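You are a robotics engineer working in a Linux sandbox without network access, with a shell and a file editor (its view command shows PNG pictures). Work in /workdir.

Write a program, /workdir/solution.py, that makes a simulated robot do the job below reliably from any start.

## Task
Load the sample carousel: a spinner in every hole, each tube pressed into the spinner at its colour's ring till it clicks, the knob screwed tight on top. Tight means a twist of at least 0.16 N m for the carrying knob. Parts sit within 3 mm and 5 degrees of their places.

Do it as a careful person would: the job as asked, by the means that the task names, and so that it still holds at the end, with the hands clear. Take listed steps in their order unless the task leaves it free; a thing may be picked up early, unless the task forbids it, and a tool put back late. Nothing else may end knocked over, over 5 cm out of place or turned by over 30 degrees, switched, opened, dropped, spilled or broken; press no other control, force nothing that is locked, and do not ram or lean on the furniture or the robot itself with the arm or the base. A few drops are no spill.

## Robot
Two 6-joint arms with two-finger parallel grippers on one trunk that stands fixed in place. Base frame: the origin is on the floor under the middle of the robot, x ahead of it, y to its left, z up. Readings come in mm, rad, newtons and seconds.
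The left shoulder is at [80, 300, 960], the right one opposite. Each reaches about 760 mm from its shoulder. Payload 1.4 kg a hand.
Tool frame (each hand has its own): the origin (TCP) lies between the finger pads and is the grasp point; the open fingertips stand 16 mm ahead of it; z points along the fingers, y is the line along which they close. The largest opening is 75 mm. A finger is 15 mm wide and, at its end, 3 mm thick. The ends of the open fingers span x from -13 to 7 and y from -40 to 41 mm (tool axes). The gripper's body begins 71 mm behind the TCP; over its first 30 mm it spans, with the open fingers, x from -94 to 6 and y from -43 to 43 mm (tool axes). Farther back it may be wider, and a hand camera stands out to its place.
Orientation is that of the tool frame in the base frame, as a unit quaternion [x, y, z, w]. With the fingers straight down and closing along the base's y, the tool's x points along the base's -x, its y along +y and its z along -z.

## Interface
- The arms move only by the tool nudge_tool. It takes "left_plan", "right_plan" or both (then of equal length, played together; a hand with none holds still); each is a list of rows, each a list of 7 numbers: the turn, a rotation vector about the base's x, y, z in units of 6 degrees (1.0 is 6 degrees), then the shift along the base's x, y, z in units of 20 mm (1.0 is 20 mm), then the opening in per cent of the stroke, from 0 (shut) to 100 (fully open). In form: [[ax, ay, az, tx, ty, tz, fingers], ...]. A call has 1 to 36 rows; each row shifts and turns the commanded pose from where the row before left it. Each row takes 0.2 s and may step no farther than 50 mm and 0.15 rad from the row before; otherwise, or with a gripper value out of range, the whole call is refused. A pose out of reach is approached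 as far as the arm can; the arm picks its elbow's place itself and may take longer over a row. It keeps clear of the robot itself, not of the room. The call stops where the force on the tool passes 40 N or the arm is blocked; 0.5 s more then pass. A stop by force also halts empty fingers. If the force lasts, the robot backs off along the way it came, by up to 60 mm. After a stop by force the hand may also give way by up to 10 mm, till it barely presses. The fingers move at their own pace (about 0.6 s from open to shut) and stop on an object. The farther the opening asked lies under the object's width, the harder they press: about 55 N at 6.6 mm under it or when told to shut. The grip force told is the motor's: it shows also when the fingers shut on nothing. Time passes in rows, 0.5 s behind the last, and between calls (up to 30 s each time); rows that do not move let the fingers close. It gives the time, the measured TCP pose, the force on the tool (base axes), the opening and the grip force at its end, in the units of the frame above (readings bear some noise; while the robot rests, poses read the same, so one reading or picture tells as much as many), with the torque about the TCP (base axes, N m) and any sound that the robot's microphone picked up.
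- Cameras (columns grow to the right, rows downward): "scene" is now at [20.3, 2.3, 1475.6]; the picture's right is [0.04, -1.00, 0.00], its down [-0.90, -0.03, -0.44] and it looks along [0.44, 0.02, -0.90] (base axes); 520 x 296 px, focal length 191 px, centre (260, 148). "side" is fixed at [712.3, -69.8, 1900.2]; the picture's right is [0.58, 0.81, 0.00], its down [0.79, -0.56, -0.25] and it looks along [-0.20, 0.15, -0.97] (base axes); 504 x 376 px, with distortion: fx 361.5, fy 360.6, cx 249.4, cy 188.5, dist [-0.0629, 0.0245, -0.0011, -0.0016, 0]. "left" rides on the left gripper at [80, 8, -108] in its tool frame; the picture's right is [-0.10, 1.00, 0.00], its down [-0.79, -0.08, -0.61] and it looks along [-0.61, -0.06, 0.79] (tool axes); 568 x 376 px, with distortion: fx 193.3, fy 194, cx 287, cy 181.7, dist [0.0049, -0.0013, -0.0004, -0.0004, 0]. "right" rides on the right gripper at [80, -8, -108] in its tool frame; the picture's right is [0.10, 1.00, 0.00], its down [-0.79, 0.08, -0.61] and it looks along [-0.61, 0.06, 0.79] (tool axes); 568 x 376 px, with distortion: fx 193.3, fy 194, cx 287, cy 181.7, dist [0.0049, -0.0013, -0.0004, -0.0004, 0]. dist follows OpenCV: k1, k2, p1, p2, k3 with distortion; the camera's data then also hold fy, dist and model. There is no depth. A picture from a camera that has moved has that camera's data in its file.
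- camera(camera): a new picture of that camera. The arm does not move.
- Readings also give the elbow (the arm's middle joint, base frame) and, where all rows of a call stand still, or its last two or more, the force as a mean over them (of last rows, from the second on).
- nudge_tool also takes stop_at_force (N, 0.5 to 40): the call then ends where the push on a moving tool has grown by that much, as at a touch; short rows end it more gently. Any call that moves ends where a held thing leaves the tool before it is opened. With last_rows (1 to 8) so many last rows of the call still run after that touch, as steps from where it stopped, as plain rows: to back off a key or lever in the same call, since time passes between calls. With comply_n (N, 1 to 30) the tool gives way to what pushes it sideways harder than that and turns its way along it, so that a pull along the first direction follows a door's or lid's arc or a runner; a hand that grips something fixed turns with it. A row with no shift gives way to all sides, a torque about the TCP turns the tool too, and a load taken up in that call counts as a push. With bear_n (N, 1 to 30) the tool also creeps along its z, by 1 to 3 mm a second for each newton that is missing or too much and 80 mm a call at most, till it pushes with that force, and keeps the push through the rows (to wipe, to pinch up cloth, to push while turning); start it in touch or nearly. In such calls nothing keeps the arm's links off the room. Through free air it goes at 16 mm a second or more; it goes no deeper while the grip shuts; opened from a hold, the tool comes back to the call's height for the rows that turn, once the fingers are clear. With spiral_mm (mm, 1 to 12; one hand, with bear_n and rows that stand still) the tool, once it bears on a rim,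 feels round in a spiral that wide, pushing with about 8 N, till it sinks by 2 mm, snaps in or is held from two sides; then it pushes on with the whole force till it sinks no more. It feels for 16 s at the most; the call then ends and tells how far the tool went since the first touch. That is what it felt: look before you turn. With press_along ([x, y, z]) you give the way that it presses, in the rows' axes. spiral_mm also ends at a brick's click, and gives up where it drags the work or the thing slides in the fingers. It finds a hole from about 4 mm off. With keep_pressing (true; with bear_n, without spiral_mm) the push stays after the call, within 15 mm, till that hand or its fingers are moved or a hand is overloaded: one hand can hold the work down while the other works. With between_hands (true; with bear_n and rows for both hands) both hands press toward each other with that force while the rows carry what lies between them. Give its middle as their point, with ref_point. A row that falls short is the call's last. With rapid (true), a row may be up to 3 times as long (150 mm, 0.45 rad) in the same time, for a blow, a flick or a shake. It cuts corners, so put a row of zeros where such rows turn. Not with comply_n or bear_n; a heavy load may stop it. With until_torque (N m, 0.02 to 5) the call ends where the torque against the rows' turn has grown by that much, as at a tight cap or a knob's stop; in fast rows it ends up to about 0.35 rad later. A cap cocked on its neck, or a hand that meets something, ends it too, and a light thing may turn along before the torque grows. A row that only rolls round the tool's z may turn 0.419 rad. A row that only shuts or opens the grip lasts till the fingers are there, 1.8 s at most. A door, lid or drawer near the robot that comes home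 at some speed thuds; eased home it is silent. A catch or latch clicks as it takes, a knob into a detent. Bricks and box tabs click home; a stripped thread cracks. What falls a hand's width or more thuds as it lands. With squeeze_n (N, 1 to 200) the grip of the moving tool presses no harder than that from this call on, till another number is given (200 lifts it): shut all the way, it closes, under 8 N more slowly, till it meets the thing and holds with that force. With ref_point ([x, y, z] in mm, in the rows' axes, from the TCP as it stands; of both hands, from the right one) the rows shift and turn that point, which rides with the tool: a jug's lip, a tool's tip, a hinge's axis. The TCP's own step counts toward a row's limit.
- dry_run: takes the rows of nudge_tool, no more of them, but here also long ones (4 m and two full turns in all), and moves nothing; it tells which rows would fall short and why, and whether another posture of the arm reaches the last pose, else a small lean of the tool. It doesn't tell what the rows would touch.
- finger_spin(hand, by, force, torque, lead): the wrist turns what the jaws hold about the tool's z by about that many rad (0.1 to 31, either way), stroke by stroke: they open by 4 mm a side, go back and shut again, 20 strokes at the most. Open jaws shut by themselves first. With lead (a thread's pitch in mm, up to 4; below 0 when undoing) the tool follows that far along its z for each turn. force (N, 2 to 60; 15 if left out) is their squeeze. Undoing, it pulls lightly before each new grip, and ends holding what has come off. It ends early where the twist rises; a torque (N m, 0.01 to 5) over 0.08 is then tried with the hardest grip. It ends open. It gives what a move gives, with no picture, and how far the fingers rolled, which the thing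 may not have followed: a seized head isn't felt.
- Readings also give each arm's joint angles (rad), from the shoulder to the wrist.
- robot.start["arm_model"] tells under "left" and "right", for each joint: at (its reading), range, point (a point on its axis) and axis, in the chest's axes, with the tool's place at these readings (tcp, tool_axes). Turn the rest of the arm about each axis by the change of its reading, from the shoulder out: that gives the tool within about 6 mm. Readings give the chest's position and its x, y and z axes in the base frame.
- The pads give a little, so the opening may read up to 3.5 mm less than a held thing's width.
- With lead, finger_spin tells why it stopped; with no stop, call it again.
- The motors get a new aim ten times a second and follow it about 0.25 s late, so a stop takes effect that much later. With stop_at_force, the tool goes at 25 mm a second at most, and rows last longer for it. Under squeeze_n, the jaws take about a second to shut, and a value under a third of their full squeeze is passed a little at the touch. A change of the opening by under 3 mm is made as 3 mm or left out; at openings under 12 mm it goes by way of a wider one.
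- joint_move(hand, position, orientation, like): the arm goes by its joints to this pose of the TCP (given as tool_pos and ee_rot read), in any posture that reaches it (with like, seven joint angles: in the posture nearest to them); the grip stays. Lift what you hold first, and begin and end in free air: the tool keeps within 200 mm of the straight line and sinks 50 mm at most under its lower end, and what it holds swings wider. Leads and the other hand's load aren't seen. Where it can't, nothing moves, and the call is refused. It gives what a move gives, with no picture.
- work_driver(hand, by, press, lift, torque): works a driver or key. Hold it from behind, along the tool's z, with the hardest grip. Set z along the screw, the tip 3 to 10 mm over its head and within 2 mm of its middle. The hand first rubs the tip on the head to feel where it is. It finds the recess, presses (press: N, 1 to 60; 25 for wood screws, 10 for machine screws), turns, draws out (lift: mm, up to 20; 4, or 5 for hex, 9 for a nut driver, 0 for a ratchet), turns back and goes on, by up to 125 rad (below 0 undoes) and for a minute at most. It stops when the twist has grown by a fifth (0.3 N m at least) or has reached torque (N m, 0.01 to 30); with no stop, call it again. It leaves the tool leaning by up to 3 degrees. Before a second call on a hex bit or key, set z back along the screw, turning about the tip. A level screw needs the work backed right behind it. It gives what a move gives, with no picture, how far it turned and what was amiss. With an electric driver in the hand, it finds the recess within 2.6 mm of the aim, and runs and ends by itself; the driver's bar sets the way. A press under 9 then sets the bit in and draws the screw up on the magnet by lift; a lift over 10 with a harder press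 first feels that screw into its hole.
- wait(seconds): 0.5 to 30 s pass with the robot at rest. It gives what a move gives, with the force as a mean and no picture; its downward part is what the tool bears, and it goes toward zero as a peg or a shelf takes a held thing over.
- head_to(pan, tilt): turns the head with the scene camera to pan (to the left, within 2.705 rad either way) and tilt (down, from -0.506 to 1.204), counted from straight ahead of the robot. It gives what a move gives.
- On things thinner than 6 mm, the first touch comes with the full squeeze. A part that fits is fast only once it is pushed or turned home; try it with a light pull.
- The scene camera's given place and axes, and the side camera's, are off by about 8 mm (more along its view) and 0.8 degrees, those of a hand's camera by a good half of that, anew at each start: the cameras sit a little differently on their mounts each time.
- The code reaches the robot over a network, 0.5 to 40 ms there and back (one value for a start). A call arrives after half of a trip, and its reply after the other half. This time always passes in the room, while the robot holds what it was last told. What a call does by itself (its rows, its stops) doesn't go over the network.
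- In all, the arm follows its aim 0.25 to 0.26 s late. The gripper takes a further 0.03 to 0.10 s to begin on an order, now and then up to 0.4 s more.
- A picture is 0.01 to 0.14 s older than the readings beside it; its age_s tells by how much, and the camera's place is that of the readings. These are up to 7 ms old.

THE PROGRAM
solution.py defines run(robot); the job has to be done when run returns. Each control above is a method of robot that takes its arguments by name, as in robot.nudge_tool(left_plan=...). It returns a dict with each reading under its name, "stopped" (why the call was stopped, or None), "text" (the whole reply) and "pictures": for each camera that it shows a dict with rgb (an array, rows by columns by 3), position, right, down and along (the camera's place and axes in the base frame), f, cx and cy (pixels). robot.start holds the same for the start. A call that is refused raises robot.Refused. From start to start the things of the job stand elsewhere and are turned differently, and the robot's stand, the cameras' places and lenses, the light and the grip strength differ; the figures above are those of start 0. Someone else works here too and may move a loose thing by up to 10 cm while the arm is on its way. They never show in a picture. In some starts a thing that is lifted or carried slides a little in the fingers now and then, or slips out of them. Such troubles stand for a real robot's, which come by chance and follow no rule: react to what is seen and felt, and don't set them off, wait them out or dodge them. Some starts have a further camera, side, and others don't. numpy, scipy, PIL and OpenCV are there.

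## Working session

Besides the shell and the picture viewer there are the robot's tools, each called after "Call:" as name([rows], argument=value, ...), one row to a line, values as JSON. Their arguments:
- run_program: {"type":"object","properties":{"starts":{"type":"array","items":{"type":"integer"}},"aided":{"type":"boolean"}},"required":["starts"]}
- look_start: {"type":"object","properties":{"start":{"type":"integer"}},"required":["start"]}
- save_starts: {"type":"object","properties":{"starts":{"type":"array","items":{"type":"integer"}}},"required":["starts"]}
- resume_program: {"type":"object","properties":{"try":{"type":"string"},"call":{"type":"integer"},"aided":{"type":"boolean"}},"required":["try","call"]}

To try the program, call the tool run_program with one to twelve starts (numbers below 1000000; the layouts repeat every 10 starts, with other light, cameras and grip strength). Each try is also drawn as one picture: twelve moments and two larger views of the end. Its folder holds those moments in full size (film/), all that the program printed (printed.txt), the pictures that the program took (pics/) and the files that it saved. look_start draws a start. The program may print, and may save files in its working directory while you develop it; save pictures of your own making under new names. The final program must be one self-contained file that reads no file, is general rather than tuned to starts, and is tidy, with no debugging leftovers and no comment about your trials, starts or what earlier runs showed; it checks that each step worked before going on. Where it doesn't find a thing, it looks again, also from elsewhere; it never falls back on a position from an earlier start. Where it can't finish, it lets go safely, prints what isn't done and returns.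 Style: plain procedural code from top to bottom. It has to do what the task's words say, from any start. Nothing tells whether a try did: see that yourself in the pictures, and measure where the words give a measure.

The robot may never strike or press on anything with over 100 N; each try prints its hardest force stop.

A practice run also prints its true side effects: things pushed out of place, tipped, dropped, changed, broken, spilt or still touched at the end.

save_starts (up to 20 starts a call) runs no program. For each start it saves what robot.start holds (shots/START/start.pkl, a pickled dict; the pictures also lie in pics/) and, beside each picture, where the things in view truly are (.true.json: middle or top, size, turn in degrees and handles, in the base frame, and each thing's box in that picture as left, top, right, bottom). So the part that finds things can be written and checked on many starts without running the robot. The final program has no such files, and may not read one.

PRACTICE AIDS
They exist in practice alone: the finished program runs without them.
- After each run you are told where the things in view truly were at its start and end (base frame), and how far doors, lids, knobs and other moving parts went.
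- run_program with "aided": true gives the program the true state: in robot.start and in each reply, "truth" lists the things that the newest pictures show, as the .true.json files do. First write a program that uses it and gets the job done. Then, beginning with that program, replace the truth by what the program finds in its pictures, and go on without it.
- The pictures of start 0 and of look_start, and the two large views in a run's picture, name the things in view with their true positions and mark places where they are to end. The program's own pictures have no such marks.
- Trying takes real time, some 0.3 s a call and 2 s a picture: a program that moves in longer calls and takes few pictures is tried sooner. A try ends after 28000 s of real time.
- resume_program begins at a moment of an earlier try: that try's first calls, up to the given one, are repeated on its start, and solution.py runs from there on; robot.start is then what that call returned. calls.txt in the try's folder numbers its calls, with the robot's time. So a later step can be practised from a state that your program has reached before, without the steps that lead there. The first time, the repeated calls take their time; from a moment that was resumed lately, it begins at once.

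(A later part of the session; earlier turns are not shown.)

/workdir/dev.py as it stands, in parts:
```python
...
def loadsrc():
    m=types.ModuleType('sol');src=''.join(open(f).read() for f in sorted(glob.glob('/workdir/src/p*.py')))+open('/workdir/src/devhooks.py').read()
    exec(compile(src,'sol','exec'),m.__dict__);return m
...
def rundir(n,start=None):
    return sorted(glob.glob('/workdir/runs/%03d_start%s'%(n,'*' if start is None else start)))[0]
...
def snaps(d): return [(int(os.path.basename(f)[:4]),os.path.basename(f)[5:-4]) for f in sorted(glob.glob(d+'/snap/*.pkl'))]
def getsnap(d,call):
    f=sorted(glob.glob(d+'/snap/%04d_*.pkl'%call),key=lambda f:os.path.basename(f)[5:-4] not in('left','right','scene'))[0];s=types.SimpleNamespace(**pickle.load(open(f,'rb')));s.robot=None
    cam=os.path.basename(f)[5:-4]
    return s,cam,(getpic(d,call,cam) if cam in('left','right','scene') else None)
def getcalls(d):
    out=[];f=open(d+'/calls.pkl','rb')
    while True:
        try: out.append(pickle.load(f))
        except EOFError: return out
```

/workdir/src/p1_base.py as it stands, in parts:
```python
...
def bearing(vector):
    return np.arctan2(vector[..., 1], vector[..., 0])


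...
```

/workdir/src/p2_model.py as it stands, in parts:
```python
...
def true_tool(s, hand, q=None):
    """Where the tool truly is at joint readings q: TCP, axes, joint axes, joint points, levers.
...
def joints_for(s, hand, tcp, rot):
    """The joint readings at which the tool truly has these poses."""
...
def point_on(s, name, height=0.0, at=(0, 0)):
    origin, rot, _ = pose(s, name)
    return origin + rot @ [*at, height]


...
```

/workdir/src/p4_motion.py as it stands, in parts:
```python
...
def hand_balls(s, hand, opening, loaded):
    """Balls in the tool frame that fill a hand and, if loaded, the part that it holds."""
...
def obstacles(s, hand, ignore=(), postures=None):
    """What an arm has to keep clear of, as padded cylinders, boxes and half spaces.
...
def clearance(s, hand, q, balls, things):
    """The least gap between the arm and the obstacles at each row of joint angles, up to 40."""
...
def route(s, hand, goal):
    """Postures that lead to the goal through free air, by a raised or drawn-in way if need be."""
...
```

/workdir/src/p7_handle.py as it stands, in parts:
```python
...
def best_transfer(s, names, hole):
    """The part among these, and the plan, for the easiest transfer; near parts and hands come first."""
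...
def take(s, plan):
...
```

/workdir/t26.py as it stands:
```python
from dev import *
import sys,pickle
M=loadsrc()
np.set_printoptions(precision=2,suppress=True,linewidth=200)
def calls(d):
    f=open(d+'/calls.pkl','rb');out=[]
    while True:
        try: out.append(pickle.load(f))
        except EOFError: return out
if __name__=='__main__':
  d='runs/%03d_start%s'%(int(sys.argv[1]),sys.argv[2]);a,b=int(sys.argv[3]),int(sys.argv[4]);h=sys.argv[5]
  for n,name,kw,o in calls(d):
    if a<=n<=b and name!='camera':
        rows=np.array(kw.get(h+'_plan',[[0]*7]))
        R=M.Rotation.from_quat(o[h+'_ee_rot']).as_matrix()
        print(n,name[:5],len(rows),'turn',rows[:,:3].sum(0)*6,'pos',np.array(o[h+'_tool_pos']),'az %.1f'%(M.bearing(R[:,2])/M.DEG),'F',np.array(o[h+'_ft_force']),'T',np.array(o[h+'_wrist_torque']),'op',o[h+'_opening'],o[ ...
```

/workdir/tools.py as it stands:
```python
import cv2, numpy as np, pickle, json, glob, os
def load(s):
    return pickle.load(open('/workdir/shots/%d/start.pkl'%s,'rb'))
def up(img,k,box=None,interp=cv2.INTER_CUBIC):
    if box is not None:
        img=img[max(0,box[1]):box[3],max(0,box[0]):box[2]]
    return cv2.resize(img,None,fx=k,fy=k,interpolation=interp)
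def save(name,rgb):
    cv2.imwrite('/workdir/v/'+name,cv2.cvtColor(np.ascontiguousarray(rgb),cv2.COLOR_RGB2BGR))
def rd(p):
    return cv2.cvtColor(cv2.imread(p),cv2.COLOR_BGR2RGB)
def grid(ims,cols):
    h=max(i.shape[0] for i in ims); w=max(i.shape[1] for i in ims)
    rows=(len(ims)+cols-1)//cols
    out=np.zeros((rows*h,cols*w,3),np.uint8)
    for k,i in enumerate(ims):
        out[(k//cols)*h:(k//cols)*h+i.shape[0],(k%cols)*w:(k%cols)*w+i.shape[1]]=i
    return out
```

```bash
cd /workdir && awk -F'[][ ]' '$2>=325 && $2<=400' runs/022_start35/log.txt | cut -c1-190 | head -90
```

```text
[325 912s] look left blackT:0.92/24 blueT:0.54/26 carousel:0.67/51 greenT:0.91/34 orangeT:0.79/38 purpleT:0.77/43 redT:0.41/17 S1:0.78/18 S3:0.82/72 S8:0.69/61 tube rack:0.64/113 whiteT:1.00
[326 913s] follow left n 1 move [ 0.3  -0.63 -0.12 -0.38  0.34  0.49] miss [-0.13 -0.46 -0.17  0.09 -0.05  0.03] mm [ 1.5  -0.45  4.48]
[327 915s] follow left n 6 move [  0.23   8.71 -10.99   2.92   0.17  -0.11] miss [-0.    0.22 -0.18 -0.06  0.06 -0.  ] mm [ 0.63 -0.5  -0.57]
[328 916s] look left blackT:0.80/35 blueT:0.56/27 carousel:1.00/47 greenT:0.59/41 orangeT:0.80/45 purpleT:0.61/46 redT:0.19/42 S8:0.80/61 tube rack:0.66/76 whiteT:1.00/56 yellowT:0.47/53 ROO
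[328 916s] reach miss [ 0.02 -1.07 -1.74]
[329 918s] gripped 10.10 28.30
[330 922s] follow left n 10 move [  0.   -12.51  -4.58  17.02   0.    -0.  ] miss [-0.12 -0.32  0.17 -0.12 -0.23  0.  ] mm [0.   0.66 2.09]
[331 923s] look left blackT:0.91/34 blueT:0.79/48 greenT:0.90/40 orangeT:0.93/40 purpleT:0.89/46 redT:0.70/43 whiteT:0.96/26 yellowT:0.84/55 glass:1.00/80 ROOTS tube rack:0.85/306 
[331 923s] in hand [-0.09  0.19  0.63  0.2   0.67]
[332 925s] look right blackT:0.91/32 blueT:0.84/32 carousel:0.80/128 greenT:0.82/22 knob:0.92/26 orangeT:0.88/32 purpleT:0.91/32 redT:0.81/32 S1:0.72/29 S3:0.66/32 S4:0.88/26 S5:0.52/21 S8:0
[333 932s] follow left n 24 move [-26.69  33.25 -79.63  47.39   1.06   0.39] miss [-0.12 -1.05  2.23 -1.09  0.26  0.01] mm [-1.08  3.   -1.58]
[333 932s] view right az 60.00 dist 270 dip 22.00 aside 0.00 hidden 0.00
[334 938s] follow right n 25 move [ 12.38  79.73 -68.24 -26.42 -39.7  -30.8 ] miss [-0.17  0.6  -0.57  0.41  0.11 -0.08] mm [ 1.74 -1.74 -3.1 ]
[335 939s] look left whiteT:0.95/38 glass:1.00/80 ROOTS  
[336 941s] look right carousel:0.83/171 S1:0.61/79 S2:0.75/48 S3:0.55/64 S4:0.67/60 S5:0.67/64 S6:0.63/65 S8:0.57/56 Srack:0.89/37 glass:1.00/120 ROOTS Srack:0.89/37 carousel:0.69/607 
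[336 941s] line up: miss [-3.93  1.23] gap 34.38 lean 0.35 in hand [-0.53  0.17  0.36  0.42  0.67]
[337 943s] follow left n 2 move [-0.07  0.06  4.38 -4.1  -0.4  -0.38] miss [ 0.02 -0.35  0.44  0.2   0.11 -0.02] mm [-1.34  0.78 -0.3 ]
[337 943s] steer miss [-2.93  1.65] gap 13.04
[338 948s] steer miss [-0.38  1.23] gap 15.60
[339 953s] steer miss [0.08 0.42] gap 16.18
[340 954s] look left whiteT:0.93/30 glass:1.00/72 ROOTS  
[341 955s] look right carousel:0.84/171 S1:0.65/79 S2:0.74/47 S3:0.57/63 S4:0.68/60 S5:0.62/64 S6:0.66/65 S8:0.66/56 Srack:0.84/37 glass:1.00/128 ROOTS Srack:0.84/37 carousel:0.70/605 
[341 955s] line up: miss [ 0.93 -0.24] gap 17.32 lean 0.70 in hand [-0.2   0.14  0.53  0.4   0.64]
[341 955s] steer miss [ 0.93 -0.24] gap 17.32
[342 960s] steer miss [0.99 0.52] gap 17.64
[343 964s] steer miss [-0.89  0.89] gap 15.81
[344 968s] steer miss [0.07 0.76] gap 17.04
[346 972s] look left whiteT:0.93/28 glass:1.00/72 ROOTS  
[347 973s] look right carousel:0.83/170 S1:0.61/77 S2:0.73/49 S3:0.56/62 S4:0.68/60 S5:0.67/64 S6:0.52/65 S8:0.66/53 Srack:0.84/37 glass:1.00/120 ROOTS Srack:0.84/37 carousel:0.69/600 
[347 973s] line up: miss [ 1.38 -0.66] gap 18.13 lean 0.85 in hand [-0.11  0.14  0.56  0.29  0.71]
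[347 973s] steer miss [ 1.38 -0.66] gap 18.13
[348 977s] steer miss [-0.2   0.22] gap 16.76
[349 978s] look left whiteT:0.93/30 glass:1.00/72 ROOTS  
[350 979s] look right carousel:0.80/168 S1:0.61/77 S2:0.69/49 S3:0.60/62 S4:0.68/60 S5:0.67/64 S6:0.57/65 S8:0.64/53 Srack:0.82/38 glass:1.00/136 ROOTS Srack:0.82/38 carousel:0.68/598 
[350 979s] line up: miss [-0.25  0.17] gap 16.71 lean 0.38 in hand [-0.06  0.14  0.59  0.26  0.74]
[350 980s] view right az 20.00 dist 320 dip 22.00 aside -0.55 hidden 0.00
[351 986s] follow right n 14 move [ 16.64 -18.86  24.44   0.83  68.05  58.97] miss [ 0.03  0.07  0.25 -0.6  -0.1  -0.3 ] mm [ 0.93  0.94 -0.97]
[352 987s] look left whiteT:0.93/30 glass:1.00/72 ROOTS  
[353 989s] look right carousel:0.82/175 S1:0.79/66 S2:0.53/34 S3:0.48/52 S4:0.69/35 S5:0.58/64 S7:0.63/54 S8:0.70/76 glass:1.00/112 ROOTS carousel:0.69/556 
[353 989s] line up: miss [-0.53 -0.08] gap 16.72 lean 0.32 in hand [-0.02  0.13  0.63  0.3   0.81]
[354 992s] follow left n 6 move [0.   1.83 0.   0.   0.   0.  ] miss [-0.06 -0.51  0.    0.    0.    0.  ] mm [-0.29  0.91  6.05]
[354 992s] lowered to [-0.16  0.33  1.66] [-0.3  0.4] 47.90
[355 994s] follow left n 2 move [0.   0.56 0.   0.   0.   0.  ] miss [ 0.   -0.39 -0.4   0.23 -0.06  0.  ] mm [-0.33 -0.03  7.01]
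[355 994s] lowered to [0.08 0.01 1.91] [-0.08  0.09] 47.50
[356 997s] follow left n 2 move [0.   0.58 0.   0.   0.   0.  ] miss [ 0.   -0.35  0.29 -0.11  0.06  0.  ] mm [-0.54  0.44  2.27]
[356 997s] lowered to [-0.43  0.45 -2.14] [-0.24  0.36] 47.78
[357 1001s] follow left n 4 move [-0.04 -2.03  7.4  -6.76 -0.23  0.01] miss [ 0.04  0.02 -0.18  0.05  0.23  0.1 ] mm [ 0.26 -0.07  0.99]
[358 1002s] look left whiteT:0.93/30 glass:1.00/80 ROOTS  
[359 1003s] look right carousel:0.81/173 S1:0.79/66 S2:0.56/34 S3:0.47/51 S4:0.64/33 S5:0.69/64 S7:0.59/54 S8:0.73/77 glass:1.00/120 ROOTS carousel:0.70/552 
[359 1003s] ENTER [  0.78  -0.48 -12.73] F [1.9, -1.2, 0.3] in hand [0.28 0.14 0.76 0.23 0.82]
[360 1008s] follow left n 10 move [-0.05  1.28  8.01 -9.13 -0.21 -0.22] miss [ 0.05 -0.19  0.01  0.02  0.21  0.11] mm [-0.13  0.01  2.12]
[360 1008s] LOWERED [ -0.05  -0.16 -55.86] of 57.77 [1.1, -0.8, 0.2]
[361 1010s] TEXT nudge_tool None ['heard: thud']
[362 1012s] follow left n 4 move [ 0.01 -1.12 -4.59  5.57  0.01  0.01] miss [-0.01 -0.19 -0.11  0.33 -0.01 -0.01] mm [-0.44  0.33  1.89]
[363 1013s] look right carousel:0.79/172 S1:0.74/66 S2:0.56/34 S3:0.52/48 S4:0.61/31 S5:0.90/52 S7:0.55/55 S8:0.68/77 whiteT:0.94/31 ROOTS carousel:0.72/566 
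[364 1014s] look left whiteT:1.00/14 ROOTS carousel:1.00/14 
[364 1014s] SEATED white tube [ 0.94 31.    1.   14.  ] [-0.    0.01  1.67  0.03  0.1 ]
[364 1015s] PRESS white tube right 0.77 177.00 60.00
[367 1022s] follow left n 27 move [-25.32 -89.38  64.86  62.17  -0.99   1.32] miss [ 0.29 -0.17  0.   -0.34  0.41  0.52] mm [ 1.09 -0.18  1.19]
[368 1025s] follow right n 12 move [ -1.52  34.65 -36.56 -16.88 -27.1  -27.55] miss [ 0.03  0.12 -0.56  0.72  0.23  0.05] mm [-0.42 -0.47  0.49]
[369 1026s] look right carousel:0.54/102 S1:0.44/36 S2:0.56/9 S5:0.70/108 S6:0.73/52 whiteT:0.93/55 ROOTS carousel:0.67/362 
[370 1029s] follow right n 4 move [-0.03 -0.54  9.11 -8.82 -0.23  0.05] miss [ 0.03  0.14 -0.11  0.51 -0.17  0.07] mm [-1.34  0.38 -2.54]
[371 1030s] look right carousel:0.63/123 S1:0.48/188 S2:0.47/32 S5:0.80/99 S6:0.71/42 S8:0.22/109 whiteT:1.00/45 ROOTS carousel:0.57/638 
[371 1030s] reach miss [-2.24 -0.79 -0.16]
[372 1033s] follow right n 1 move [-0.01 -0.18  0.18 -0.46  0.25  0.04] miss [ 0.01 -0.39  0.85 -0.45 -0.08 -0.04] mm [-1.15 -0.27 -0.54]
[373 1035s] look right carousel:0.60/124 S1:0.44/190 S2:0.52/33 S5:0.81/102 S6:0.71/45 S8:0.21/103 whiteT:1.00/41 ROOTS carousel:0.55/638 
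[373 1035s] reach miss [-1.2  -0.61  0.97]
[375 1047s] TEXT nudge_tool None ['heard: snap']
[375 1047s] push 11.50 True [-0.11 -0.11  0.11  0.29 -0.11  0.  ] opening 7.20 [-0.44 -1.39 -0.55]
[377 1050s] follow right n 4 move [-0.    0.1  -6.74  6.66 -0.   -0.02] miss [ 0.12 -0.5  -0.08  0.44  0.    0.02] mm [-1.7   0.73  4.87]
[377 1051s] PLAN green tube to 3 left cost 1.31 tilt 87.00 depth 123.55
[380 1058s] follow right n 29 move [-27.39 -94.48  78.38  43.66  -1.21  -0.52] miss [ 0.17 -0.29  0.    0.11 -0.22 -0.11] mm [-0.8   1.12  0.65]
[382 1067s] follow left n 35 move [ 74.87  99.07 -44.63 -98.47  56.97   2.47] miss [-1.93 -1.33 -0.06 -1.91  3.53 -0.29] mm [22.38 16.62 20.3 ]
[383 1068s] look left blackT:0.00/46 blueT:0.12/80 carousel:1.00/49 greenT:0.12/60 orangeT:0.08/50 purpleT:0.12/59 redT:0.00/48 S1:0.88/43 S3:0.67/42 S8:0.84/55 yellowT:0.04/56 ROOTS tube ra
[383 1068s] SETBACK load_tube (3,) the tube rack is not where it was 
[385 1072s] recognise right tube rack [   0.16  402.53 -279.07    2.51] share 0.15 of 198
[385 1072s] recognise right tube rack [   0.16  306.53 -263.07    0.1 ] share 0.11 of 217
[385 1072s] recognise right tube rack [   0.12  266.53 -311.07    2.04] share 0.06 of 235
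[387 1081s] follow left n 35 move [-73.11 -97.63  44.58 100.67 -60.92  -2.69] miss [ 0.17  0.    0.29 -0.17  0.53  0.29] mm [ 0.    0.73 -1.39]
[388 1082s] follow right n 1 move [-0.17  0.29  0.   -0.23  0.22  0.11] miss [ 0.   -0.29  0.    0.06  0.01  0.11] mm [-0.58  0.05  0.76]
[390 1085s] overview tube rack [   0.7   392.   -194.38    1.62    0.68  432.    285.62    1.52]
[391 1087s] view right az 30.00 dist 270 dip 48.00 aside 0.00 hidden 0.00
[392 1089s] follow right n 10 move [ 17.48  30.67 -11.43  -7.29  -4.26 -13.34] miss [-0.07 -0.19  0.43 -0.22  0.08  0.16] mm [-0.74 -0.71 -1.22]
[393 1091s] recognise right tube rack [   0.59  396.   -202.38    1.57] share 0.51 of 357
[393 1091s] view right az -50.00 dist 270 dip 48.00 aside 0.30 hidden 0.00
[394 1095s] follow right n 12 move [ 16.92  25.77 -28.73  14.59  25.06  77.1 ] miss [-0.13 -0.45 -0.15  0.42 -0.25 -0.09] mm [-1.21 -0.99  3.17]
[395 1096s] recognise right tube rack [   0.61  397.47 -200.19    1.57] share 0.57 of 339
[395 1097s] PLAN green tube to 3 left cost 1.31 tilt 81.00 depth 123.55
[396 1101s] follow right n 19 move [-34.09 -55.52  39.88  -7.56 -20.52 -63.83] miss [ 0.69  0.   -0.17 -0.06  0.58  0.52] mm [0.61 1.04 1.15]
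[398 1108s] follow left n 33 move [ 72.44  92.35 -39.68 -89.31  46.99   7.77] miss [-2.83 -2.22 -0.77  0.21  7.67 -3.47] mm [37.06 33.74 31.93]
```

```bash
cd /workdir && cat > t27.py <<'E'
"raw pictures: run,start,call ..."
from dev import *
ims=[]
for x in sys.argv[1:]:
    r,st,c=map(int,x.split(','));s,cam,pic=getsnap(rundir(r,st),c);im=(255*(pic['rgb']/255.)**.7).astype('u1')
    if cam!='scene': im=im[::-1,::-1]
    im=cv2.resize(np.ascontiguousarray(im),(710,470),interpolation=cv2.INTER_CUBIC);cv2.putText(im,x+' '+cam,(5,20),0,.6,(255,255,0),2);ims.append(im)
if len(ims)%2: ims.append(ims[0]*0)
save('t27.png',np.vstack([np.hstack(ims[i:i+2]) for i in range(0,len(ims),2)]))
E
python t27.py 22,37,14 22,37,16 22,37,18 22,35,383 22,35,385 22,35,400; python t26.py 22 35 381 382 left
```

```text
381 nudge 20 turn [  9.18 -29.9  -15.05] pos [ 491.    37.7 1028. ] az -6.2 F [-2.9  2.2 -1.8] T [ 0.05  0.05 -0.08] op 32.1 0.1 
382 nudge 20 turn [-12.33 -16.43  -9.64] pos [ 375.  -239.1  907.5] az -12.1 F [3.2 4.6 1.7] T [-0.04 -0.01 -0.08] op 32.5 1.4 
```

View /workdir/v/t27.png

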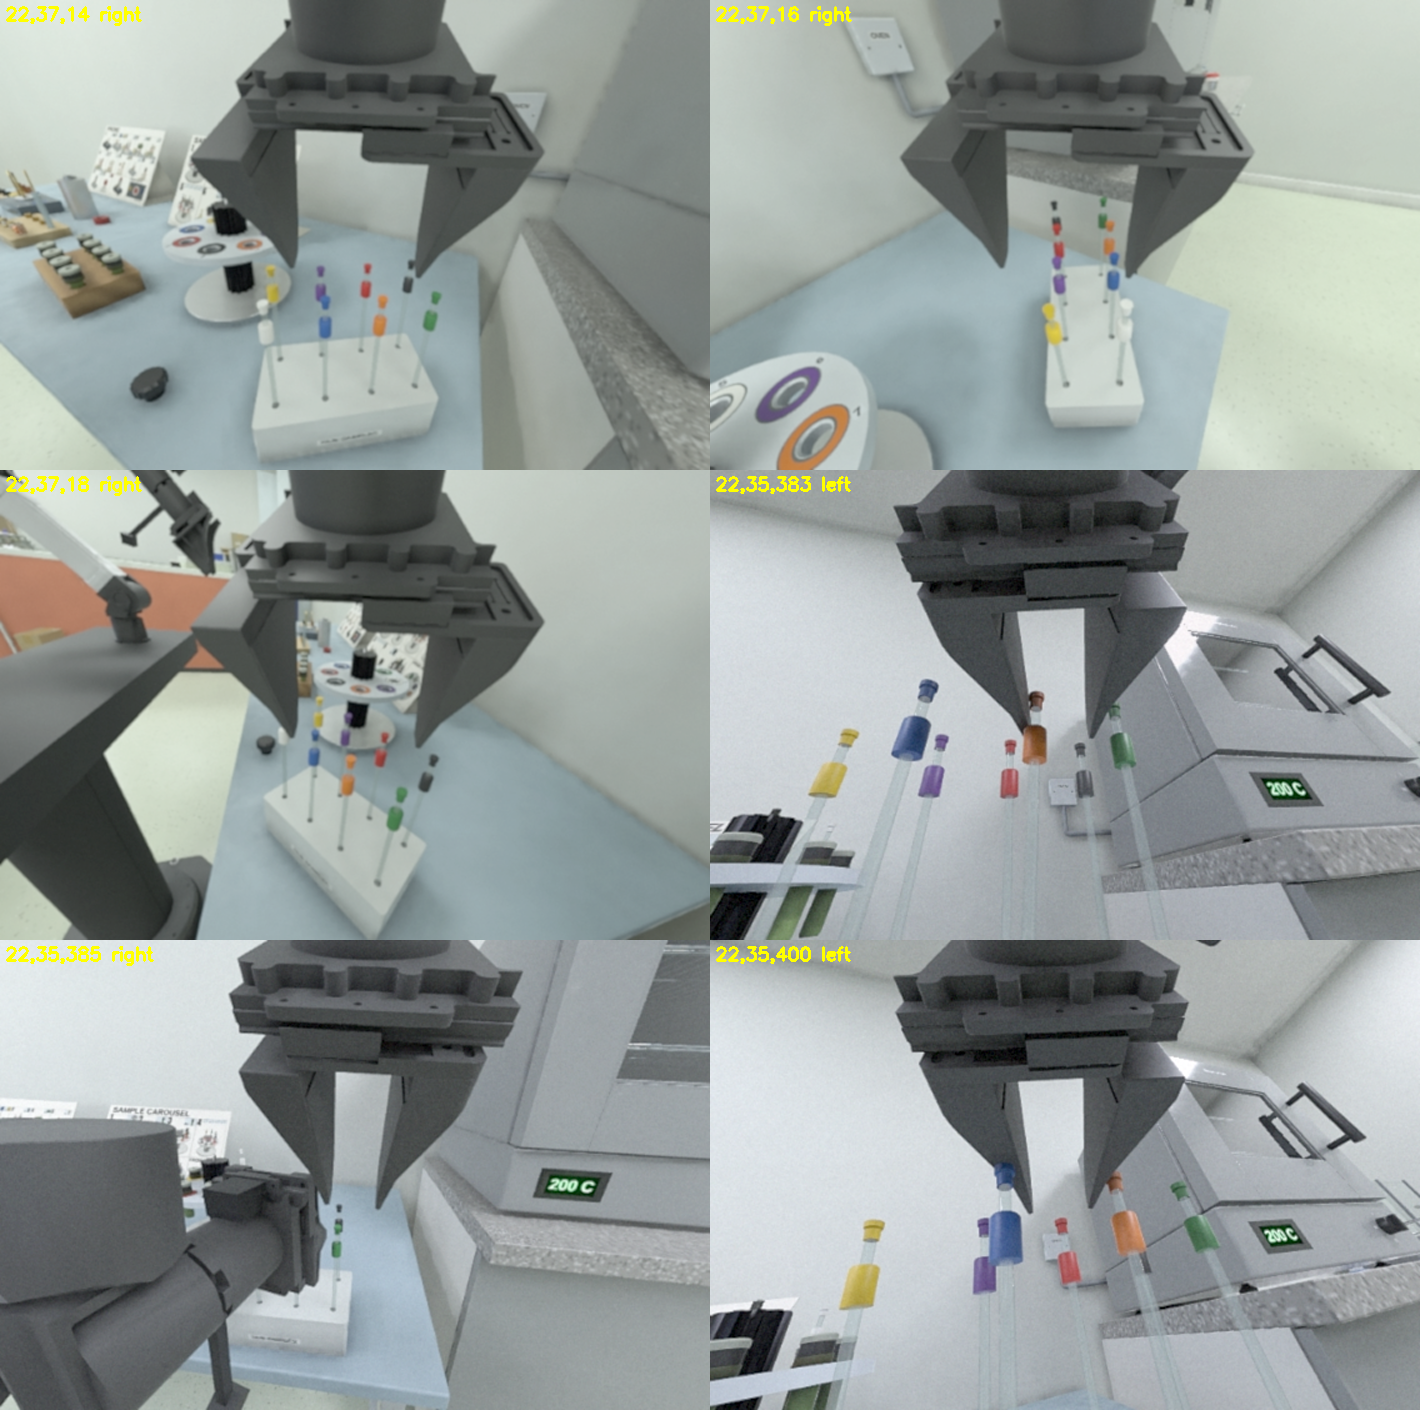

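```bash
cd /workdir && for k in 36; do grep -v " look " runs/022_start$k/log.txt | awk '/PLAN/{n++} n>=2' | cut -c1-175 | sed -e 's/in hand.*//' | head -100; done
```

```text
[65 241s] PLAN spinner 7 to 3 left cost 1.31 tilt 66.00 depth 12.28
[67 250s] follow left n 26 move [ -9.4  -22.03  97.27 -84.97  51.91  30.22] miss [-0.12  0.6   0.53  0.11  0.   -0.03] mm [-5.49  1.21 -6.05]
[69 254s] follow left n 1 move [ 0.35  0.64 -1.5  -0.16  0.17 -0.33] miss [-0.07  0.68 -0.5  -0.47  0.12 -0.07] mm [ 2.85  0.52 -0.23]
[70 258s] follow left n 5 move [-3.73  9.08 -8.4  -1.01 -3.38 -1.57] miss [ 0.35  0.08  0.1  -0.37  0.4   0.08] mm [ 0.05 -1.34  0.39]
[71 260s] reach miss [-0.6   2.11  0.91]
[72 265s] gripped 24.10 21.30
[73 271s] follow left n 8 move [  0.1  -17.97  -1.33  19.5    0.02   0.01] miss [ 0.19 -0.31 -0.27  0.26 -0.13 -0.01] mm [ 1.74 -1.73  2.66]
[74 273s] 
[77 289s] follow right n 31 move [-21.43 -97.52  74.2   57.64  21.59   4.53] miss [-0.69  0.11  0.11 -0.29 -0.68 -0.57] mm [ 0.98 -0.82 -0.49]
[79 304s] follow left n 30 move [  15.21   47.5  -105.72   58.    -36.01  -15.25] miss [-0.08 -0.51  0.81 -0.42  0.42 -0.16] mm [0.16 2.31 0.91]
[80 306s] view right az 60.00 dist 270 dip 22.00 aside 0.00 hidden 0.00
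[81 316s] follow right n 27 move [ 18.37  87.03 -75.38 -28.91 -34.09 -20.16] miss [ 0.02  0.18 -0.13 -0.14  0.29 -0.01] mm [ 1.26 -0.12 -0.76]
[83 320s] line up: miss [-1.28  2.9 ] gap 32.83 lean 2.17 
[84 323s] follow left n 2 move [ 0.25  2.85 -2.85  2.26 -0.02 -0.41] miss [-0.13 -1.24  1.94 -1.06  0.02 -0.11] mm [-1.09  2.16  3.01]
[84 323s] steer miss [-2.62  2.79] gap 17.04
[85 329s] steer miss [-0.36  0.64] gap 21.37
[87 332s] line up: miss [-0.24  0.98] gap 20.14 lean 1.42 
[88 336s] follow left n 7 move [0.   2.14 0.   0.   0.   0.  ] miss [ 0.   -0.31 -0.74  0.17  0.    0.  ] mm [ 1.65 -0.52  8.64]
[88 336s] lowered to [1.61 0.35 3.9 ] [1.15 0.5 ] 42.23
[89 340s] follow left n 3 move [0.   0.76 0.   0.   0.   0.  ] miss [ 0.   -0.24  0.06 -0.06  0.    0.  ] mm [ 0.13 -0.04  2.56]
[89 340s] lowered to [ 0.85  0.59 -2.42] [1.15 0.49] 42.28
[90 344s] follow left n 3 move [ 0.17 -0.77  4.01 -3.61  0.35  0.02] miss [ 0.   -0.83  0.52 -0.4   0.05 -0.02] mm [0.15 0.06 6.94]
[92 349s] ENTER [ 1.1   0.38 -4.8 ] F [4.1, -0.7, 1.3] 
[93 353s] follow left n 3 move [-0.01 -0.17 -3.99  4.08  0.    0.  ] miss [ 0.01 -0.23  0.09  0.1  -0.   -0.  ] mm [-0.49 -0.02  1.66]
[95 357s] line up: miss [-0.44 -0.47] gap 15.63 lean 1.46 
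[95 358s] view right az 0.00 dist 320 dip 14.00 aside -0.55 hidden 0.18
[96 367s] follow right n 18 move [29.17 -1.83  3.87 30.16 90.29 93.11] miss [ 0.1  -0.58  1.45 -0.6   0.01 -0.  ] mm [-2.18 -0.98 -2.26]
[98 371s] line up: miss [-0.4  -0.67] gap 16.54 lean 1.46 
[99 375s] follow left n 6 move [0.   1.83 0.   0.   0.   0.  ] miss [ 0.   -0.46 -0.11  0.11 -0.11  0.  ] mm [ 0.07 -0.36  5.85]
[99 375s] lowered to [-0.51 -1.03  1.46] [-0.68 -0.97] 42.80
[100 379s] follow left n 2 move [0.   0.55 0.   0.   0.   0.  ] miss [ 0.   -0.32  0.    0.    0.    0.  ] mm [ 0.17 -0.05  3.73]
[100 379s] lowered to [-0.83 -0.92 -1.17] [-0.69 -0.97] 42.80
[101 383s] follow left n 3 move [ 0.07  0.08  2.43 -2.48  0.24 -0.27] miss [-0.07 -0.48  0.09 -0.61  0.05  0.1 ] mm [1.99 0.29 6.83]
[103 385s] ENTER [ 2.41  0.33 -5.45] F [2.6, -1.6, 0.6] 
[104 389s] follow left n 3 move [ 0.05 -0.05 -4.37  4.3  -0.    0.  ] miss [ 0.06  0.34  1.45 -0.51  0.   -0.  ] mm [ -2.68   0.06 -13.26]
[106 391s] line up: miss [-1.75 -0.05] gap 0.92 lean 0.84 
[107 394s] follow left n 2 move [-0.24 -0.73 -1.02  0.86 -0.08  0.06] miss [ 0.06 -0.36  0.33  0.17 -0.04 -0.06] mm [-1.46 -0.4   1.1 ]
[107 394s] steer miss [-3.37  0.38] gap 15.13
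[108 400s] steer miss [-1.07  0.44] gap 16.52
[109 405s] steer miss [0.69 0.27] gap 20.05
[111 411s] line up: miss [1.21 0.18] gap 20.39 lean 1.22 
[111 411s] steer miss [1.21 0.18] gap 20.39
[112 416s] steer miss [-1.97  1.24] gap 18.24
[113 421s] steer miss [-0.76  0.22] gap 19.91
[115 424s] line up: miss [-0.52  0.56] gap 19.48 lean 0.92 
[116 428s] follow left n 7 move [0.   2.09 0.   0.   0.   0.  ] miss [ 0.   -0.6  -0.11  0.17  0.11  0.  ] mm [0.3  0.24 7.16]
[116 428s] lowered to [-0.38  0.85  2.93] [-0.73  0.97] 40.91
[117 431s] follow left n 2 move [0.   0.68 0.   0.   0.   0.  ] miss [ 0.   -0.51 -0.23  0.23  0.    0.  ] mm [ 0.24 -0.07  6.84]
[117 431s] lowered to [-0.81  0.99  1.61] [-1.    1.06] 40.68
[118 434s] follow left n 2 move [0.   0.57 0.   0.   0.   0.  ] miss [ 0.   -0.34  0.11 -0.11 -0.11  0.  ] mm [ 0.03 -0.35  3.42]
[118 434s] lowered to [-1.12  0.74 -1.24] [-0.97  0.69] 40.79
[119 438s] follow left n 3 move [ 0.26 -1.06  5.17 -5.06  0.06 -0.06] miss [-0.09 -0.84 -0.07 -0.15  0.06  0.06] mm [ 1.52  0.73 10.63]
[121 441s] ENTER [ 1.34  0.64 -2.42] F [0.9, -0.7, 0.0] 
[122 444s] follow left n 3 move [ 0.04 -0.09 -3.62  3.57 -0.    0.  ] miss [-0.04 -0.25  0.53 -0.36  0.   -0.  ] mm [-0.14  0.52  0.04]
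[124 449s] line up: miss [ 0.18 -0.06] gap 14.85 lean 1.07 
[124 449s] view right az 60.00 dist 270 dip 22.00 aside 0.00 hidden 0.00
[125 458s] follow right n 18 move [-29.72   1.97  -4.24 -29.53 -90.89 -93.24] miss [-0.08  0.27 -0.06  0.02  0.71  0.47] mm [ 1.66 -1.92 -3.03]
[127 463s] line up: miss [ 0.1  -0.01] gap 16.19 lean 1.43 
[128 467s] follow left n 6 move [0.  1.8 0.  0.  0.  0. ] miss [ 0.11 -0.83 -0.4   0.17  0.    0.  ] mm [ 0.49 -1.58 12.07]
[128 467s] lowered to [ 1.4  -0.73  8.02] [ 0.47 -0.43] 42.40
[129 470s] follow left n 4 move [0.   1.11 0.   0.   0.   0.  ] miss [ 0.   -0.71  0.29 -0.06  0.   -0.11] mm [-0.19  0.15  6.2 ]
[129 470s] lowered to [ 0.39 -0.2   1.74] [ 0.18 -0.13] 42.69
[130 472s] follow left n 2 move [0.   0.58 0.   0.   0.   0.  ] miss [ 0.   -0.69  0.11 -0.11  0.    0.  ] mm [ 0.36 -0.11  7.46]
[130 472s] lowered to [ 0.61 -0.27  2.39] [ 0.32 -0.18] 42.80
[131 477s] follow left n 4 move [ 0.03  0.32  2.51 -2.44  0.1  -0.08] miss [-0.03 -0.61  0.01 -0.54  0.02 -0.04] mm [ 1.96 -0.11  8.64]
[133 480s] ENTER [ 0.96  0.91 -4.29] F [2.6, -1.1, 0.2] 
[134 483s] follow left n 3 move [-0.02 -0.05 -4.12  4.03 -0.    0.  ] miss [-0.15 -0.06  1.89 -1.16 -0.11 -0.  ] mm [-1.2   1.91 -9.8 ]
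[136 486s] line up: miss [-0.76  0.33] gap 3.53 lean 0.19 
[137 488s] follow left n 3 move [0.   0.73 0.   0.   0.   0.  ] miss [ 0.06 -0.5  -0.57  0.23  0.    0.  ] mm [ 0.89 -0.99  9.37]
[137 488s] lowered to [ 0.57 -0.25  5.2 ] [-0.05 -0.04] 42.51
[138 491s] follow left n 3 move [0.   0.87 0.   0.   0.   0.  ] miss [ 0.   -0.58 -0.23  0.06  0.11  0.  ] mm [0.9  0.05 8.25]
[138 491s] lowered to [ 0.95 -0.04  3.62] [0.52 0.11] 42.28
[139 494s] follow left n 3 move [0.   0.73 0.   0.   0.   0.  ] miss [ 0.   -0.33 -0.69  0.52  0.    0.  ] mm [ 0.6  -0.19  7.42]
[139 494s] lowered to [ 0.96 -0.03  2.52] [0.66 0.07] 41.60
[140 498s] follow left n 4 move [ 0.13 -0.39  4.03 -3.53  0.02 -0.06] miss [-0.01 -0.41 -0.25 -0.25 -0.13  0.06] mm [ 1.45 -0.74  7.48]
[142 501s] ENTER [ 1.09  0.37 -5.13] F [5.6, -1.7, 0.9] 
[143 504s] follow left n 3 move [-0.02 -0.06 -4.31  4.2  -0.    0.  ] miss [ 0.02  0.46  0.93 -0.3   0.   -0.12] mm [ -1.73   0.36 -11.41]
[145 507s] line up: miss [-1.02 -0.15] gap 3.00 lean 0.37 
[145 507s] view right az 0.00 dist 320 dip 14.00 aside -0.55 hidden 0.18
[146 515s] follow right n 18 move [29.73 -2.84  5.38 29.27 90.03 92.58] miss [ 0.12  0.15  0.4   0.24 -0.02  0.06] mm [-1.93 -0.43 -3.76]
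[148 518s] line up: miss [-0.58 -0.3 ] gap 4.45 lean 0.22 
[149 522s] follow left n 3 move [0.   0.81 0.   0.   0.   0.  ] miss [ 0.   -0.46 -0.52  0.29  0.    0.  ] mm [ 0.8  -0.25  8.34]
[149 522s] lowered to [ 0.17 -0.54  3.75] [-0.27 -0.39] 41.48
[150 524s] follow left n 3 move [0.   0.75 0.   0.   0.   0.  ] miss [ 0.   -0.46 -0.17  0.23  0.    0.  ] mm [ 0.07 -0.02  5.9 ]
[150 524s] lowered to [-0.44 -0.34  1.02] [-0.56 -0.29] 41.31
[151 526s] follow left n 2 move [0.   0.51 0.   0.   0.   0.  ] miss [-0.11 -0.4   0.4  -0.29 -0.11  0.  ] mm [0.25 1.01 2.54]
[151 526s] lowered to [-0.36 -0.31 -1.41] [-0.19 -0.37] 41.71
[152 529s] follow left n 3 move [ 0.04 -1.06  4.89 -4.62  0.19  0.03] miss [-0.04 -0.89  0.39 -0.6  -0.02 -0.03] mm [1.17 0.15 9.22]
[154 531s] ENTER [ 1.82  0.38 -3.46] F [2.6, -2.4, 1.2] 
[155 534s] follow left n 3 move [ 0.04 -0.18 -3.71  3.7  -0.02  0.  ] miss [-0.04 -0.39  0.61 -0.43  0.02 -0.  ] mm [-0.14  0.59  1.24]
[157 538s] line up: miss [ 0.44 -0.6 ] gap 16.28 lean 1.61 
[158 541s] follow left n 6 move [0.   1.81 0.   0.   0.   0.  ] miss [ 0.11 -0.61 -0.17  0.23  0.    0.  ] mm [-0.34 -1.32  7.59]
[158 541s] lowered to [ 0.49 -0.84  3.78] [ 0.04 -0.69] 43.72
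[159 543s] follow left n 3 move [0.   0.75 0.   0.   0.   0.  ] miss [ 0.   -0.86  0.06 -0.11  0.    0.  ] mm [ 0.57 -0.18  9.9 ]
[159 543s] lowered to [ 0.98 -1.    4.95] [ 0.4 -0.8] 43.77
[160 546s] follow left n 3 move [0.   0.85 0.   0.   0.   0.  ] miss [-0.11 -0.45 -0.17  0.11  0.    0.  ] mm [0.88 1.15 6.1 ]
[160 546s] lowered to [ 0.57 -0.57  1.34] [ 0.4  -0.51] 43.60
[161 549s] follow left n 4 move [ 0.06  0.21  2.58 -2.33  0.11 -0.05] miss [-0.06 -0.49 -0.06 -0.65 -0.11  0.05] mm [ 2.25 -0.32  8.21]
[163 553s] ENTER [ 2.74  0.48 -4.75] F [2.4, -0.7, 1.4] 
[164 556s] follow left n 3 move [ 0.04 -0.13 -4.09  4.03 -0.02  0.  ] miss [-0.04 -0.38  0.2  -0.08  0.02 -0.  ] mm [-0.    0.54  3.17]
```

```bash
cd /workdir && for k in 41; do grep -v " look " runs/022_start$k/log.txt | awk '/PLAN/{n++} n>=2' | cut -c1-175 | sed -e 's/in hand.*//' | head -32; done; echo;  for k in 46; do grep -v " look " runs/022_start$k/log.txt | awk '/PLAN/{n++} n>=2' | cut -c1-175 | sed -e 's/in hand.*//' | awk 'NR==1||NR>10' | head -64; done
```

```text
[69 251s] PLAN spinner 7 to 4 left cost 4.07 tilt 63.00 depth 12.28
[72 261s] follow left n 27 move [-13.47 -35.05 101.43 -66.85  25.17  13.97] miss [-0.11  0.27  0.44 -0.07  0.04  0.3 ] mm [-3.28  0.9  -3.88]
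[74 266s] follow left n 1 move [ 0.5  -0.15 -0.53 -0.13 -0.05 -0.53] miss [-0.22 -0.2   0.07  0.02 -0.07 -0.04] mm [-0.05  1.43  0.9 ]
[75 269s] follow left n 6 move [-1.41 10.01 -9.57 -0.47 -1.11 -0.58] miss [-0.08  0.19 -0.17  0.01 -0.09 -0.22] mm [ 0.57  0.5  -0.6 ]
[76 271s] reach miss [ 0.23 -0.07 -0.75]
[77 275s] gripped 23.90 22.40
[78 279s] follow left n 8 move [ -0.01 -13.61  -1.78  15.33  -0.    -0.  ] miss [ 0.13 -0.48  0.57 -0.26  0.    0.  ] mm [-2.   -0.89  0.95]
[79 281s] 
[81 293s] follow right n 29 move [-17.88 -95.63  81.76  22.46  31.39  27.79] miss [ 0.17  0.    0.23 -0.17  0.3   0.52] mm [ 0.14  0.11 -1.05]
[82 303s] follow left n 30 move [  22.33   49.1  -110.57   61.51   -8.54   -4.34] miss [ 0.07  0.29 -4.14  1.63 -0.17 -0.19] mm [ 1.24 -1.94 22.82]
[82 303s] view right az 60.00 dist 270 dip 14.00 aside 0.00 hidden 0.00
[84 314s] follow right n 28 move [ 12.05  91.59 -75.23 -21.86 -36.   -32.91] miss [-0.25  0.2  -0.46  0.26 -0.1  -0.26] mm [ 1.41 -2.27  0.56]
[86 317s] line up: miss [ 0.35 -1.84] gap 54.64 lean 4.57 
[86 317s] SETBACK load_spinner (4,) a pose is out of the left arm's reach 
Traceback (most recent call last):
  File "solution.py", line 1872, in persist
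    return step(s, *arguments)
  File "solution.py", line 1894, in load_spinner
    load_part(s, [name for name in SPINNERS if s.parts[name].on != "carousel"], hole)
    ~~~~~~~~~^^^^^^^^^^^^^^^^^^^^^^^^^^^^^^^^^^^^^^^^^^^^^^^^^^^^^^^^^^^^^^^^^^^^^^^^
  File "solution.py", line 1889, in load_part
    set_in(s, plan)
    ~~~~~~^^^^^^^^^
  File "solution.py", line 1665, in set_in
    line_up(s, plan)
    ~~~~~~~^^^^^^^^^
  File "solution.py", line 1632, in line_up
    glide(s, hand, *pose_over(s, plan, GAP))
    ~~~~~^^^^^^^^^^^^^^^^^^^^^^^^^^^^^^^^^^^
  File "solution.py", line 1011, in glide
    follow(s, hand, line(s, hand, tcp, true_tool(s, hand)[1] if rot is None else rot, step), free)
                    ~~~~^^^^^^^^^^^^^^^^^^^^^^^^^^^^^^^^^^^^^^^^^^^^^^^^^^^^^^^^^^^^^^^^^^^

[71 256s] PLAN spinner 7 to 3 left cost 1.30 tilt 66.00 depth 12.28
[83 284s] reach miss [-2.3  -1.33  0.7 ]
[84 289s] gripped 24.00 20.70
[85 294s] follow left n 8 move [ -0.03 -18.19  -1.23  19.3   -0.    -0.  ] miss [ 0.03 -0.2  -0.03  0.18  0.    0.12] mm [ 0.1  -0.29  0.86]
[86 296s] 
[89 310s] follow right n 31 move [-21.6  -97.63  74.48  56.84  21.59   4.53] miss [ 0.17  0.   -0.29 -0.06  0.18  0.17] mm [0.86 0.19 1.83]
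[91 325s] follow left n 30 move [  15.85   48.87 -109.13   61.28  -34.77  -17.  ] miss [-0.09 -0.06  0.61 -0.32  0.62 -0.07] mm [ 0.72  2.85 -3.16]
[92 327s] view right az 60.00 dist 320 dip 22.00 aside 0.00 hidden 0.00
[93 338s] follow right n 24 move [ 13.93  78.   -63.74 -29.33 -37.55 -23.78] miss [ 0.11  0.1  -0.09  0.22 -0.04 -0.11] mm [-0.72  1.02 -0.88]
[95 342s] line up: miss [0.62 5.32] gap 28.34 lean 1.55 
[96 345s] follow left n 2 move [ 0.25  1.73 -1.18  1.   -0.65 -0.06] miss [-0.02 -0.35 -0.59  0.21  0.36  0.06] mm [1.53 0.8  7.8 ]
[96 345s] steer miss [-0.23  1.56] gap 21.95
[97 349s] steer miss [-0.98  1.16] gap 20.61
[98 355s] steer miss [-1.12  0.37] gap 20.97
[99 360s] steer miss [-1.33 -1.04] gap 21.29
[102 370s] line up: miss [ 1.48 -0.19] gap 22.67 lean 1.45 
[103 373s] follow left n 1 move [-0.14  0.62 -0.32  1.17 -0.31 -0.1 ] miss [-0.09 -0.62  0.6  -0.48  0.08  0.1 ] mm [0.43 1.13 4.11]
[103 373s] steer miss [-1.58  0.91] gap 18.06
[104 379s] steer miss [-0.31  0.72] gap 18.79
[106 381s] line up: miss [-0.41  0.52] gap 18.23 lean 0.68 
[107 385s] follow left n 6 move [0.   1.98 0.   0.   0.   0.  ] miss [-0.11 -0.77  0.29 -0.23  0.    0.  ] mm [0.78 1.18 7.51]
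[107 385s] lowered to [0.44 0.64 2.98] [0.08 0.76] 39.71
[108 388s] follow left n 2 move [0.   0.68 0.   0.   0.   0.  ] miss [ 0.   -0.34 -0.23  0.11  0.    0.  ] mm [ 0.47 -0.15  5.25]
[108 388s] lowered to [0.15 0.73 0.25] [0.11 0.74] 39.48
[109 390s] follow left n 2 move [0.   0.45 0.   0.   0.   0.  ] miss [ 0.   -0.45  0.23 -0.17  0.    0.  ] mm [ 0.12 -0.04  3.99]
[109 390s] lowered to [ 0.25  0.69 -0.75] [0.34 0.66] 39.71
[110 394s] follow left n 3 move [ 0.02 -1.17  5.35 -4.9  -0.28 -0.1 ] miss [-0.02 -0.37  0.15 -0.72 -0.12 -0.01] mm [ 1.65 -0.61  5.48]
[112 397s] ENTER [ 2.54  0.18 -7.26] F [5.1, -2.3, -0.2] 
[113 401s] follow left n 3 move [ 0.02 -0.01 -4.79  4.62 -0.01 -0.01] miss [-0.02  0.24  1.01 -0.32  0.01  0.01] mm [-1.63  0.84 -9.42]
[115 404s] line up: miss [-0.96 -0.33] gap 5.34 lean 0.18 
[115 404s] view right az 0.00 dist 320 dip 14.00 aside -0.55 hidden 0.18
[116 414s] follow right n 20 move [32.91  7.75 -8.22 30.57 93.66 96.35] miss [ 0.2  -0.53  1.   -0.49 -0.04 -0.2 ] mm [-2.16  0.5  -0.35]
[118 417s] line up: miss [ 0.05 -0.46] gap 8.76 lean 0.29 
[119 421s] follow left n 4 move [0.   1.17 0.   0.   0.   0.  ] miss [ 0.   -0.26 -0.4   0.17  0.    0.  ] mm [ 0.72 -0.23  5.43]
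[119 421s] lowered to [ 0.63 -0.67  1.03] [ 0.51 -0.63] 40.68
[120 425s] follow left n 2 move [0.   0.51 0.   0.   0.   0.  ] miss [ 0.   -0.4   0.23 -0.06  0.    0.  ] mm [-0.22  0.07  3.07]
[120 425s] lowered to [-0.05 -0.45 -1.86] [ 0.18 -0.53] 40.91
[121 429s] follow left n 3 move [-0.   -1.08  4.77 -4.2   0.08 -0.03] miss [ 0.   -0.07 -0.47 -0.22 -0.08  0.03] mm [ 1.81 -0.87  5.04]
[123 433s] ENTER [ 3.    0.23 -7.33] F [5.4, -2.5, 0.8] 
[124 437s] follow left n 3 move [ 0.02 -0.02 -4.79  4.59 -0.01 -0.01] miss [-0.02  0.53  1.07 -0.69  0.07  0.01] mm [ -0.83   0.75 -12.03]
[126 440s] line up: miss [ 0.85 -1.2 ] gap 2.07 lean 0.60 
[127 443s] follow left n 1 move [ 0.1   0.55 -4.22  4.25  0.33 -0.18] miss [ 0.02 -0.55  3.53 -2.53 -0.22  0.18] mm [ -2.11  -0.34 -12.23]
[127 443s] steer miss [-2.93 -0.17] gap 1.76
[129 446s] line up: miss [-2.27  0.41] gap 2.40 lean 0.39 
[130 448s] follow left n 1 move [ 0.07  0.58 -3.53  2.63  0.18 -0.11] miss [ 0.04 -0.58  3.53 -2.63 -0.18  0.11] mm [ -1.87  -0.57 -11.56]
[130 448s] steer miss [-2.44 -0.02] gap 2.41
[132 451s] line up: miss [-2.23  0.24] gap 2.56 lean 0.30 
[133 453s] follow left n 1 move [ 0.01  0.72 -3.85  2.9   0.22 -0.09] miss [-0.01 -0.84  4.08 -3.02 -0.1   0.09] mm [ -1.7    0.35 -11.51]
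[133 453s] steer miss [-2.04  0.49] gap 2.43
[135 456s] line up: miss [-2.41  0.46] gap 2.01 lean 0.43 
[136 458s] follow left n 2 move [-0.02  0.55 -3.44  2.44  0.12 -0.05] miss [ 0.02 -0.61  4.01 -2.84 -0.    0.05] mm [ -2.21   0.42 -14.22]
[136 458s] steer miss [-1.98  0.71] gap -0.11
[138 462s] line up: miss [-2.4   0.77] gap -0.55 lean 0.54 
[139 465s] follow left n 2 move [-0.03  0.57 -3.91  2.66  0.01 -0.02] miss [-0.2  -0.39  3.73 -2.77 -0.01  0.02] mm [ -0.86   2.67 -14.85]
[139 465s] steer miss [-1.38  0.94] gap -0.24
[141 468s] line up: miss [-1.87  0.7 ] gap -1.01 lean 0.54 
[142 471s] follow left n 2 move [ 0.14  0.3  -3.59  2.56  0.05 -0.  ] miss [-0.03 -0.41  3.76 -2.67 -0.16  0.  ] mm [ -2.12   0.55 -15.12]
[142 471s] steer miss [-2.16  0.3 ] gap -0.86
[144 474s] line up: miss [-1.95  0.74] gap -0.32 lean 0.50 
[145 477s] follow left n 2 move [ 0.09  0.36 -3.54  2.5   0.12  0.04] miss [ 0.02 -0.53  3.94 -2.68 -0.01 -0.04] mm [ -2.56   0.52 -15.11]
[145 477s] steer miss [-2.43  0.87] gap -1.17
[147 479s] line up: miss [-2.43  0.99] gap -0.91 lean 0.63 
[148 482s] follow left n 2 move [-0.06  0.43 -3.63  2.41 -0.04  0.1 ] miss [-0.06 -0.14  2.82 -2.12  0.04  0.31] mm [ -1.1    0.94 -12.98]
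[148 482s] steer miss [-2.25  0.31] gap 1.05
```

```bash
cd /workdir && cat > t28.py <<'E'
from dev import *
M=loadsrc()
d=rundir(22,35);C={n:(name,kw,o) for n,name,kw,o in getcalls(d)}
print([x for x in snaps(d) if 370<x[0]<390])
s,_,_=getsnap(d,377)
plan=M.best_transfer(s,['green tube'],3);print(plan.hand,plan.cost,plan.tilt/M.DEG,M.bearing(plan.take[:,2])/M.DEG)
for h in M.HANDS: s.arms[h].q=np.array(C[380][2][h+'_joint angles'])[M.JOINTS];s.arms[h].opening=s.arms[h].order=32
goal=M.joints_for(s,'left',M.point_on(s,'green tube',151)-45*plan.take[:,2],plan.take)
r=M.route(s,'left',goal);b=M.hand_balls(s,'left',32,True);th=M.obstacles(s,'left')
print(np.column_stack([M.true_tool(s,'left',r)[0],M.clearance(s,'left',r,b,th)])[-12:],goal/M.DEG)
print([(n,M.point_on(s,n,151)) for n in ('green tube','orange tube','blue tube')])
print('actual',M.true_tool(s,'left',np.array(C[382][2]['left_joint angles'])[M.JOINTS])[0])
print('--- 30')
d=rundir(22,30);s,_,_=getsnap(d,294)
plan=M.best_transfer(s,['green tube'],3);print(plan.hand,plan.cost,plan.tilt/M.DEG,M.bearing(plan.take[:,2])/M.DEG)
goal=M.joints_for(s,'left',M.point_on(s,'green tube',151)-45*plan.take[:,2],plan.take)
print(M.clearance(s,'left',np.array([s.arms['left'].q,goal]),b,M.obstacles(s,'left')),s.arms['right'].q/M.DEG)
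E
python t28.py; grep -h "would meet" runs/022_start*/log.txt | sed -e 's/out of reach, approached as far as the arm can//' | cut -c1-220 | awk 'NR%3==1' | head -20
```

```text
[(371, 'right'), (373, 'right'), (377, 'done'), (383, 'left'), (383, 'setback'), (384, 'left'), (385, 'right')]
left 1.3135935466197604 87.0 -19.580118438695123
[[ 474.1   -83.53 1015.4    40.  ]
 [ 467.47 -104.24 1007.33   40.  ]
 [ 459.41 -124.42  998.73   40.  ]
 [ 449.96 -143.97  989.6    40.  ]
 [ 439.15 -162.76  979.98   40.  ]
 [ 427.05 -180.69  969.85   37.86]
 [ 413.73 -197.67  959.26   21.85]
 [ 399.25 -213.6   948.2    14.59]
 [ 383.7  -228.4   936.7    10.75]
 [ 367.17 -241.97  924.79   -3.02]
 [ 349.75 -254.25  912.47  -11.67]
 [ 331.53 -265.17  899.78  -14.18]] [ 75.04  58.85  78.67 -38.6  147.38   2.98]
[('green tube', array([ 373.99, -280.24,  897.41])), ('orange tube', array([ 369.65, -226.86,  897.47])), ('blue tube', array([ 368.91, -178.54,  897.47]))]
actual [ 354.61 -248.42  920.02]
--- 30
left 2.3991222660418545 90.0 -14.968000019843934
[19.65 11.5 ] [ -0.29 -39.99 123.13  60.28  89.78  -0.17]
[339 987s] TEXT nudge_tool None ['left hand : row 7 (row 7: the arm would meet the other arm; short by 9.0 mm and 0.0 rad)']
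[719 2207s] TEXT nudge_tool None ['right hand : row 3 (row 3: the arm would meet the other arm; short by 24.0 mm and 0.07 rad)']
[734 2242s] TEXT nudge_tool None ['right hand : row 3 (row 3: the arm would meet the other arm; short by 10.0 mm and 0.035 rad)']
[740 2257s] TEXT nudge_tool None ['right hand : row 2 (row 2: the arm would meet the other arm; short by 10.0 mm and 0.035 rad)']
[753 2290s] TEXT nudge_tool None ['right hand : row 2 (row 2: the arm would meet the other arm; short by 3.0 mm and 0.017 rad)']
[766 2328s] TEXT nudge_tool None ['right hand : row 3 (row 3: the arm would meet the other arm; short by 26.0 mm and 0.07 rad)']
[407 1216s] TEXT nudge_tool None ['right hand : row 4 (row 4: the arm would meet the other arm; short by 13.0 mm and 0.0 rad)']
[702 2115s] TEXT nudge_tool None ["left hand : row 3 (row 3: the arm would meet the robot's body; short by 18.0 mm and 0.07 rad)"]
[715 2148s] TEXT nudge_tool None ["left hand : row 3 (row 3: the arm would meet the robot's body; short by 7.0 mm and 0.017 rad)"]
[730 2190s] TEXT nudge_tool None ["left hand : row 4 (row 4: the arm would meet the robot's body; short by 15.0 mm and 0.052 rad)"]
[736 2211s] TEXT nudge_tool None ["left hand : row 2 (row 2: the arm would meet the robot's body; short by 4.0 mm and 0.017 rad)"]
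[749 2241s] TEXT nudge_tool None ["left hand : row 3 (row 3: the arm would meet the robot's body; short by 20.0 mm and 0.07 rad)"]
```

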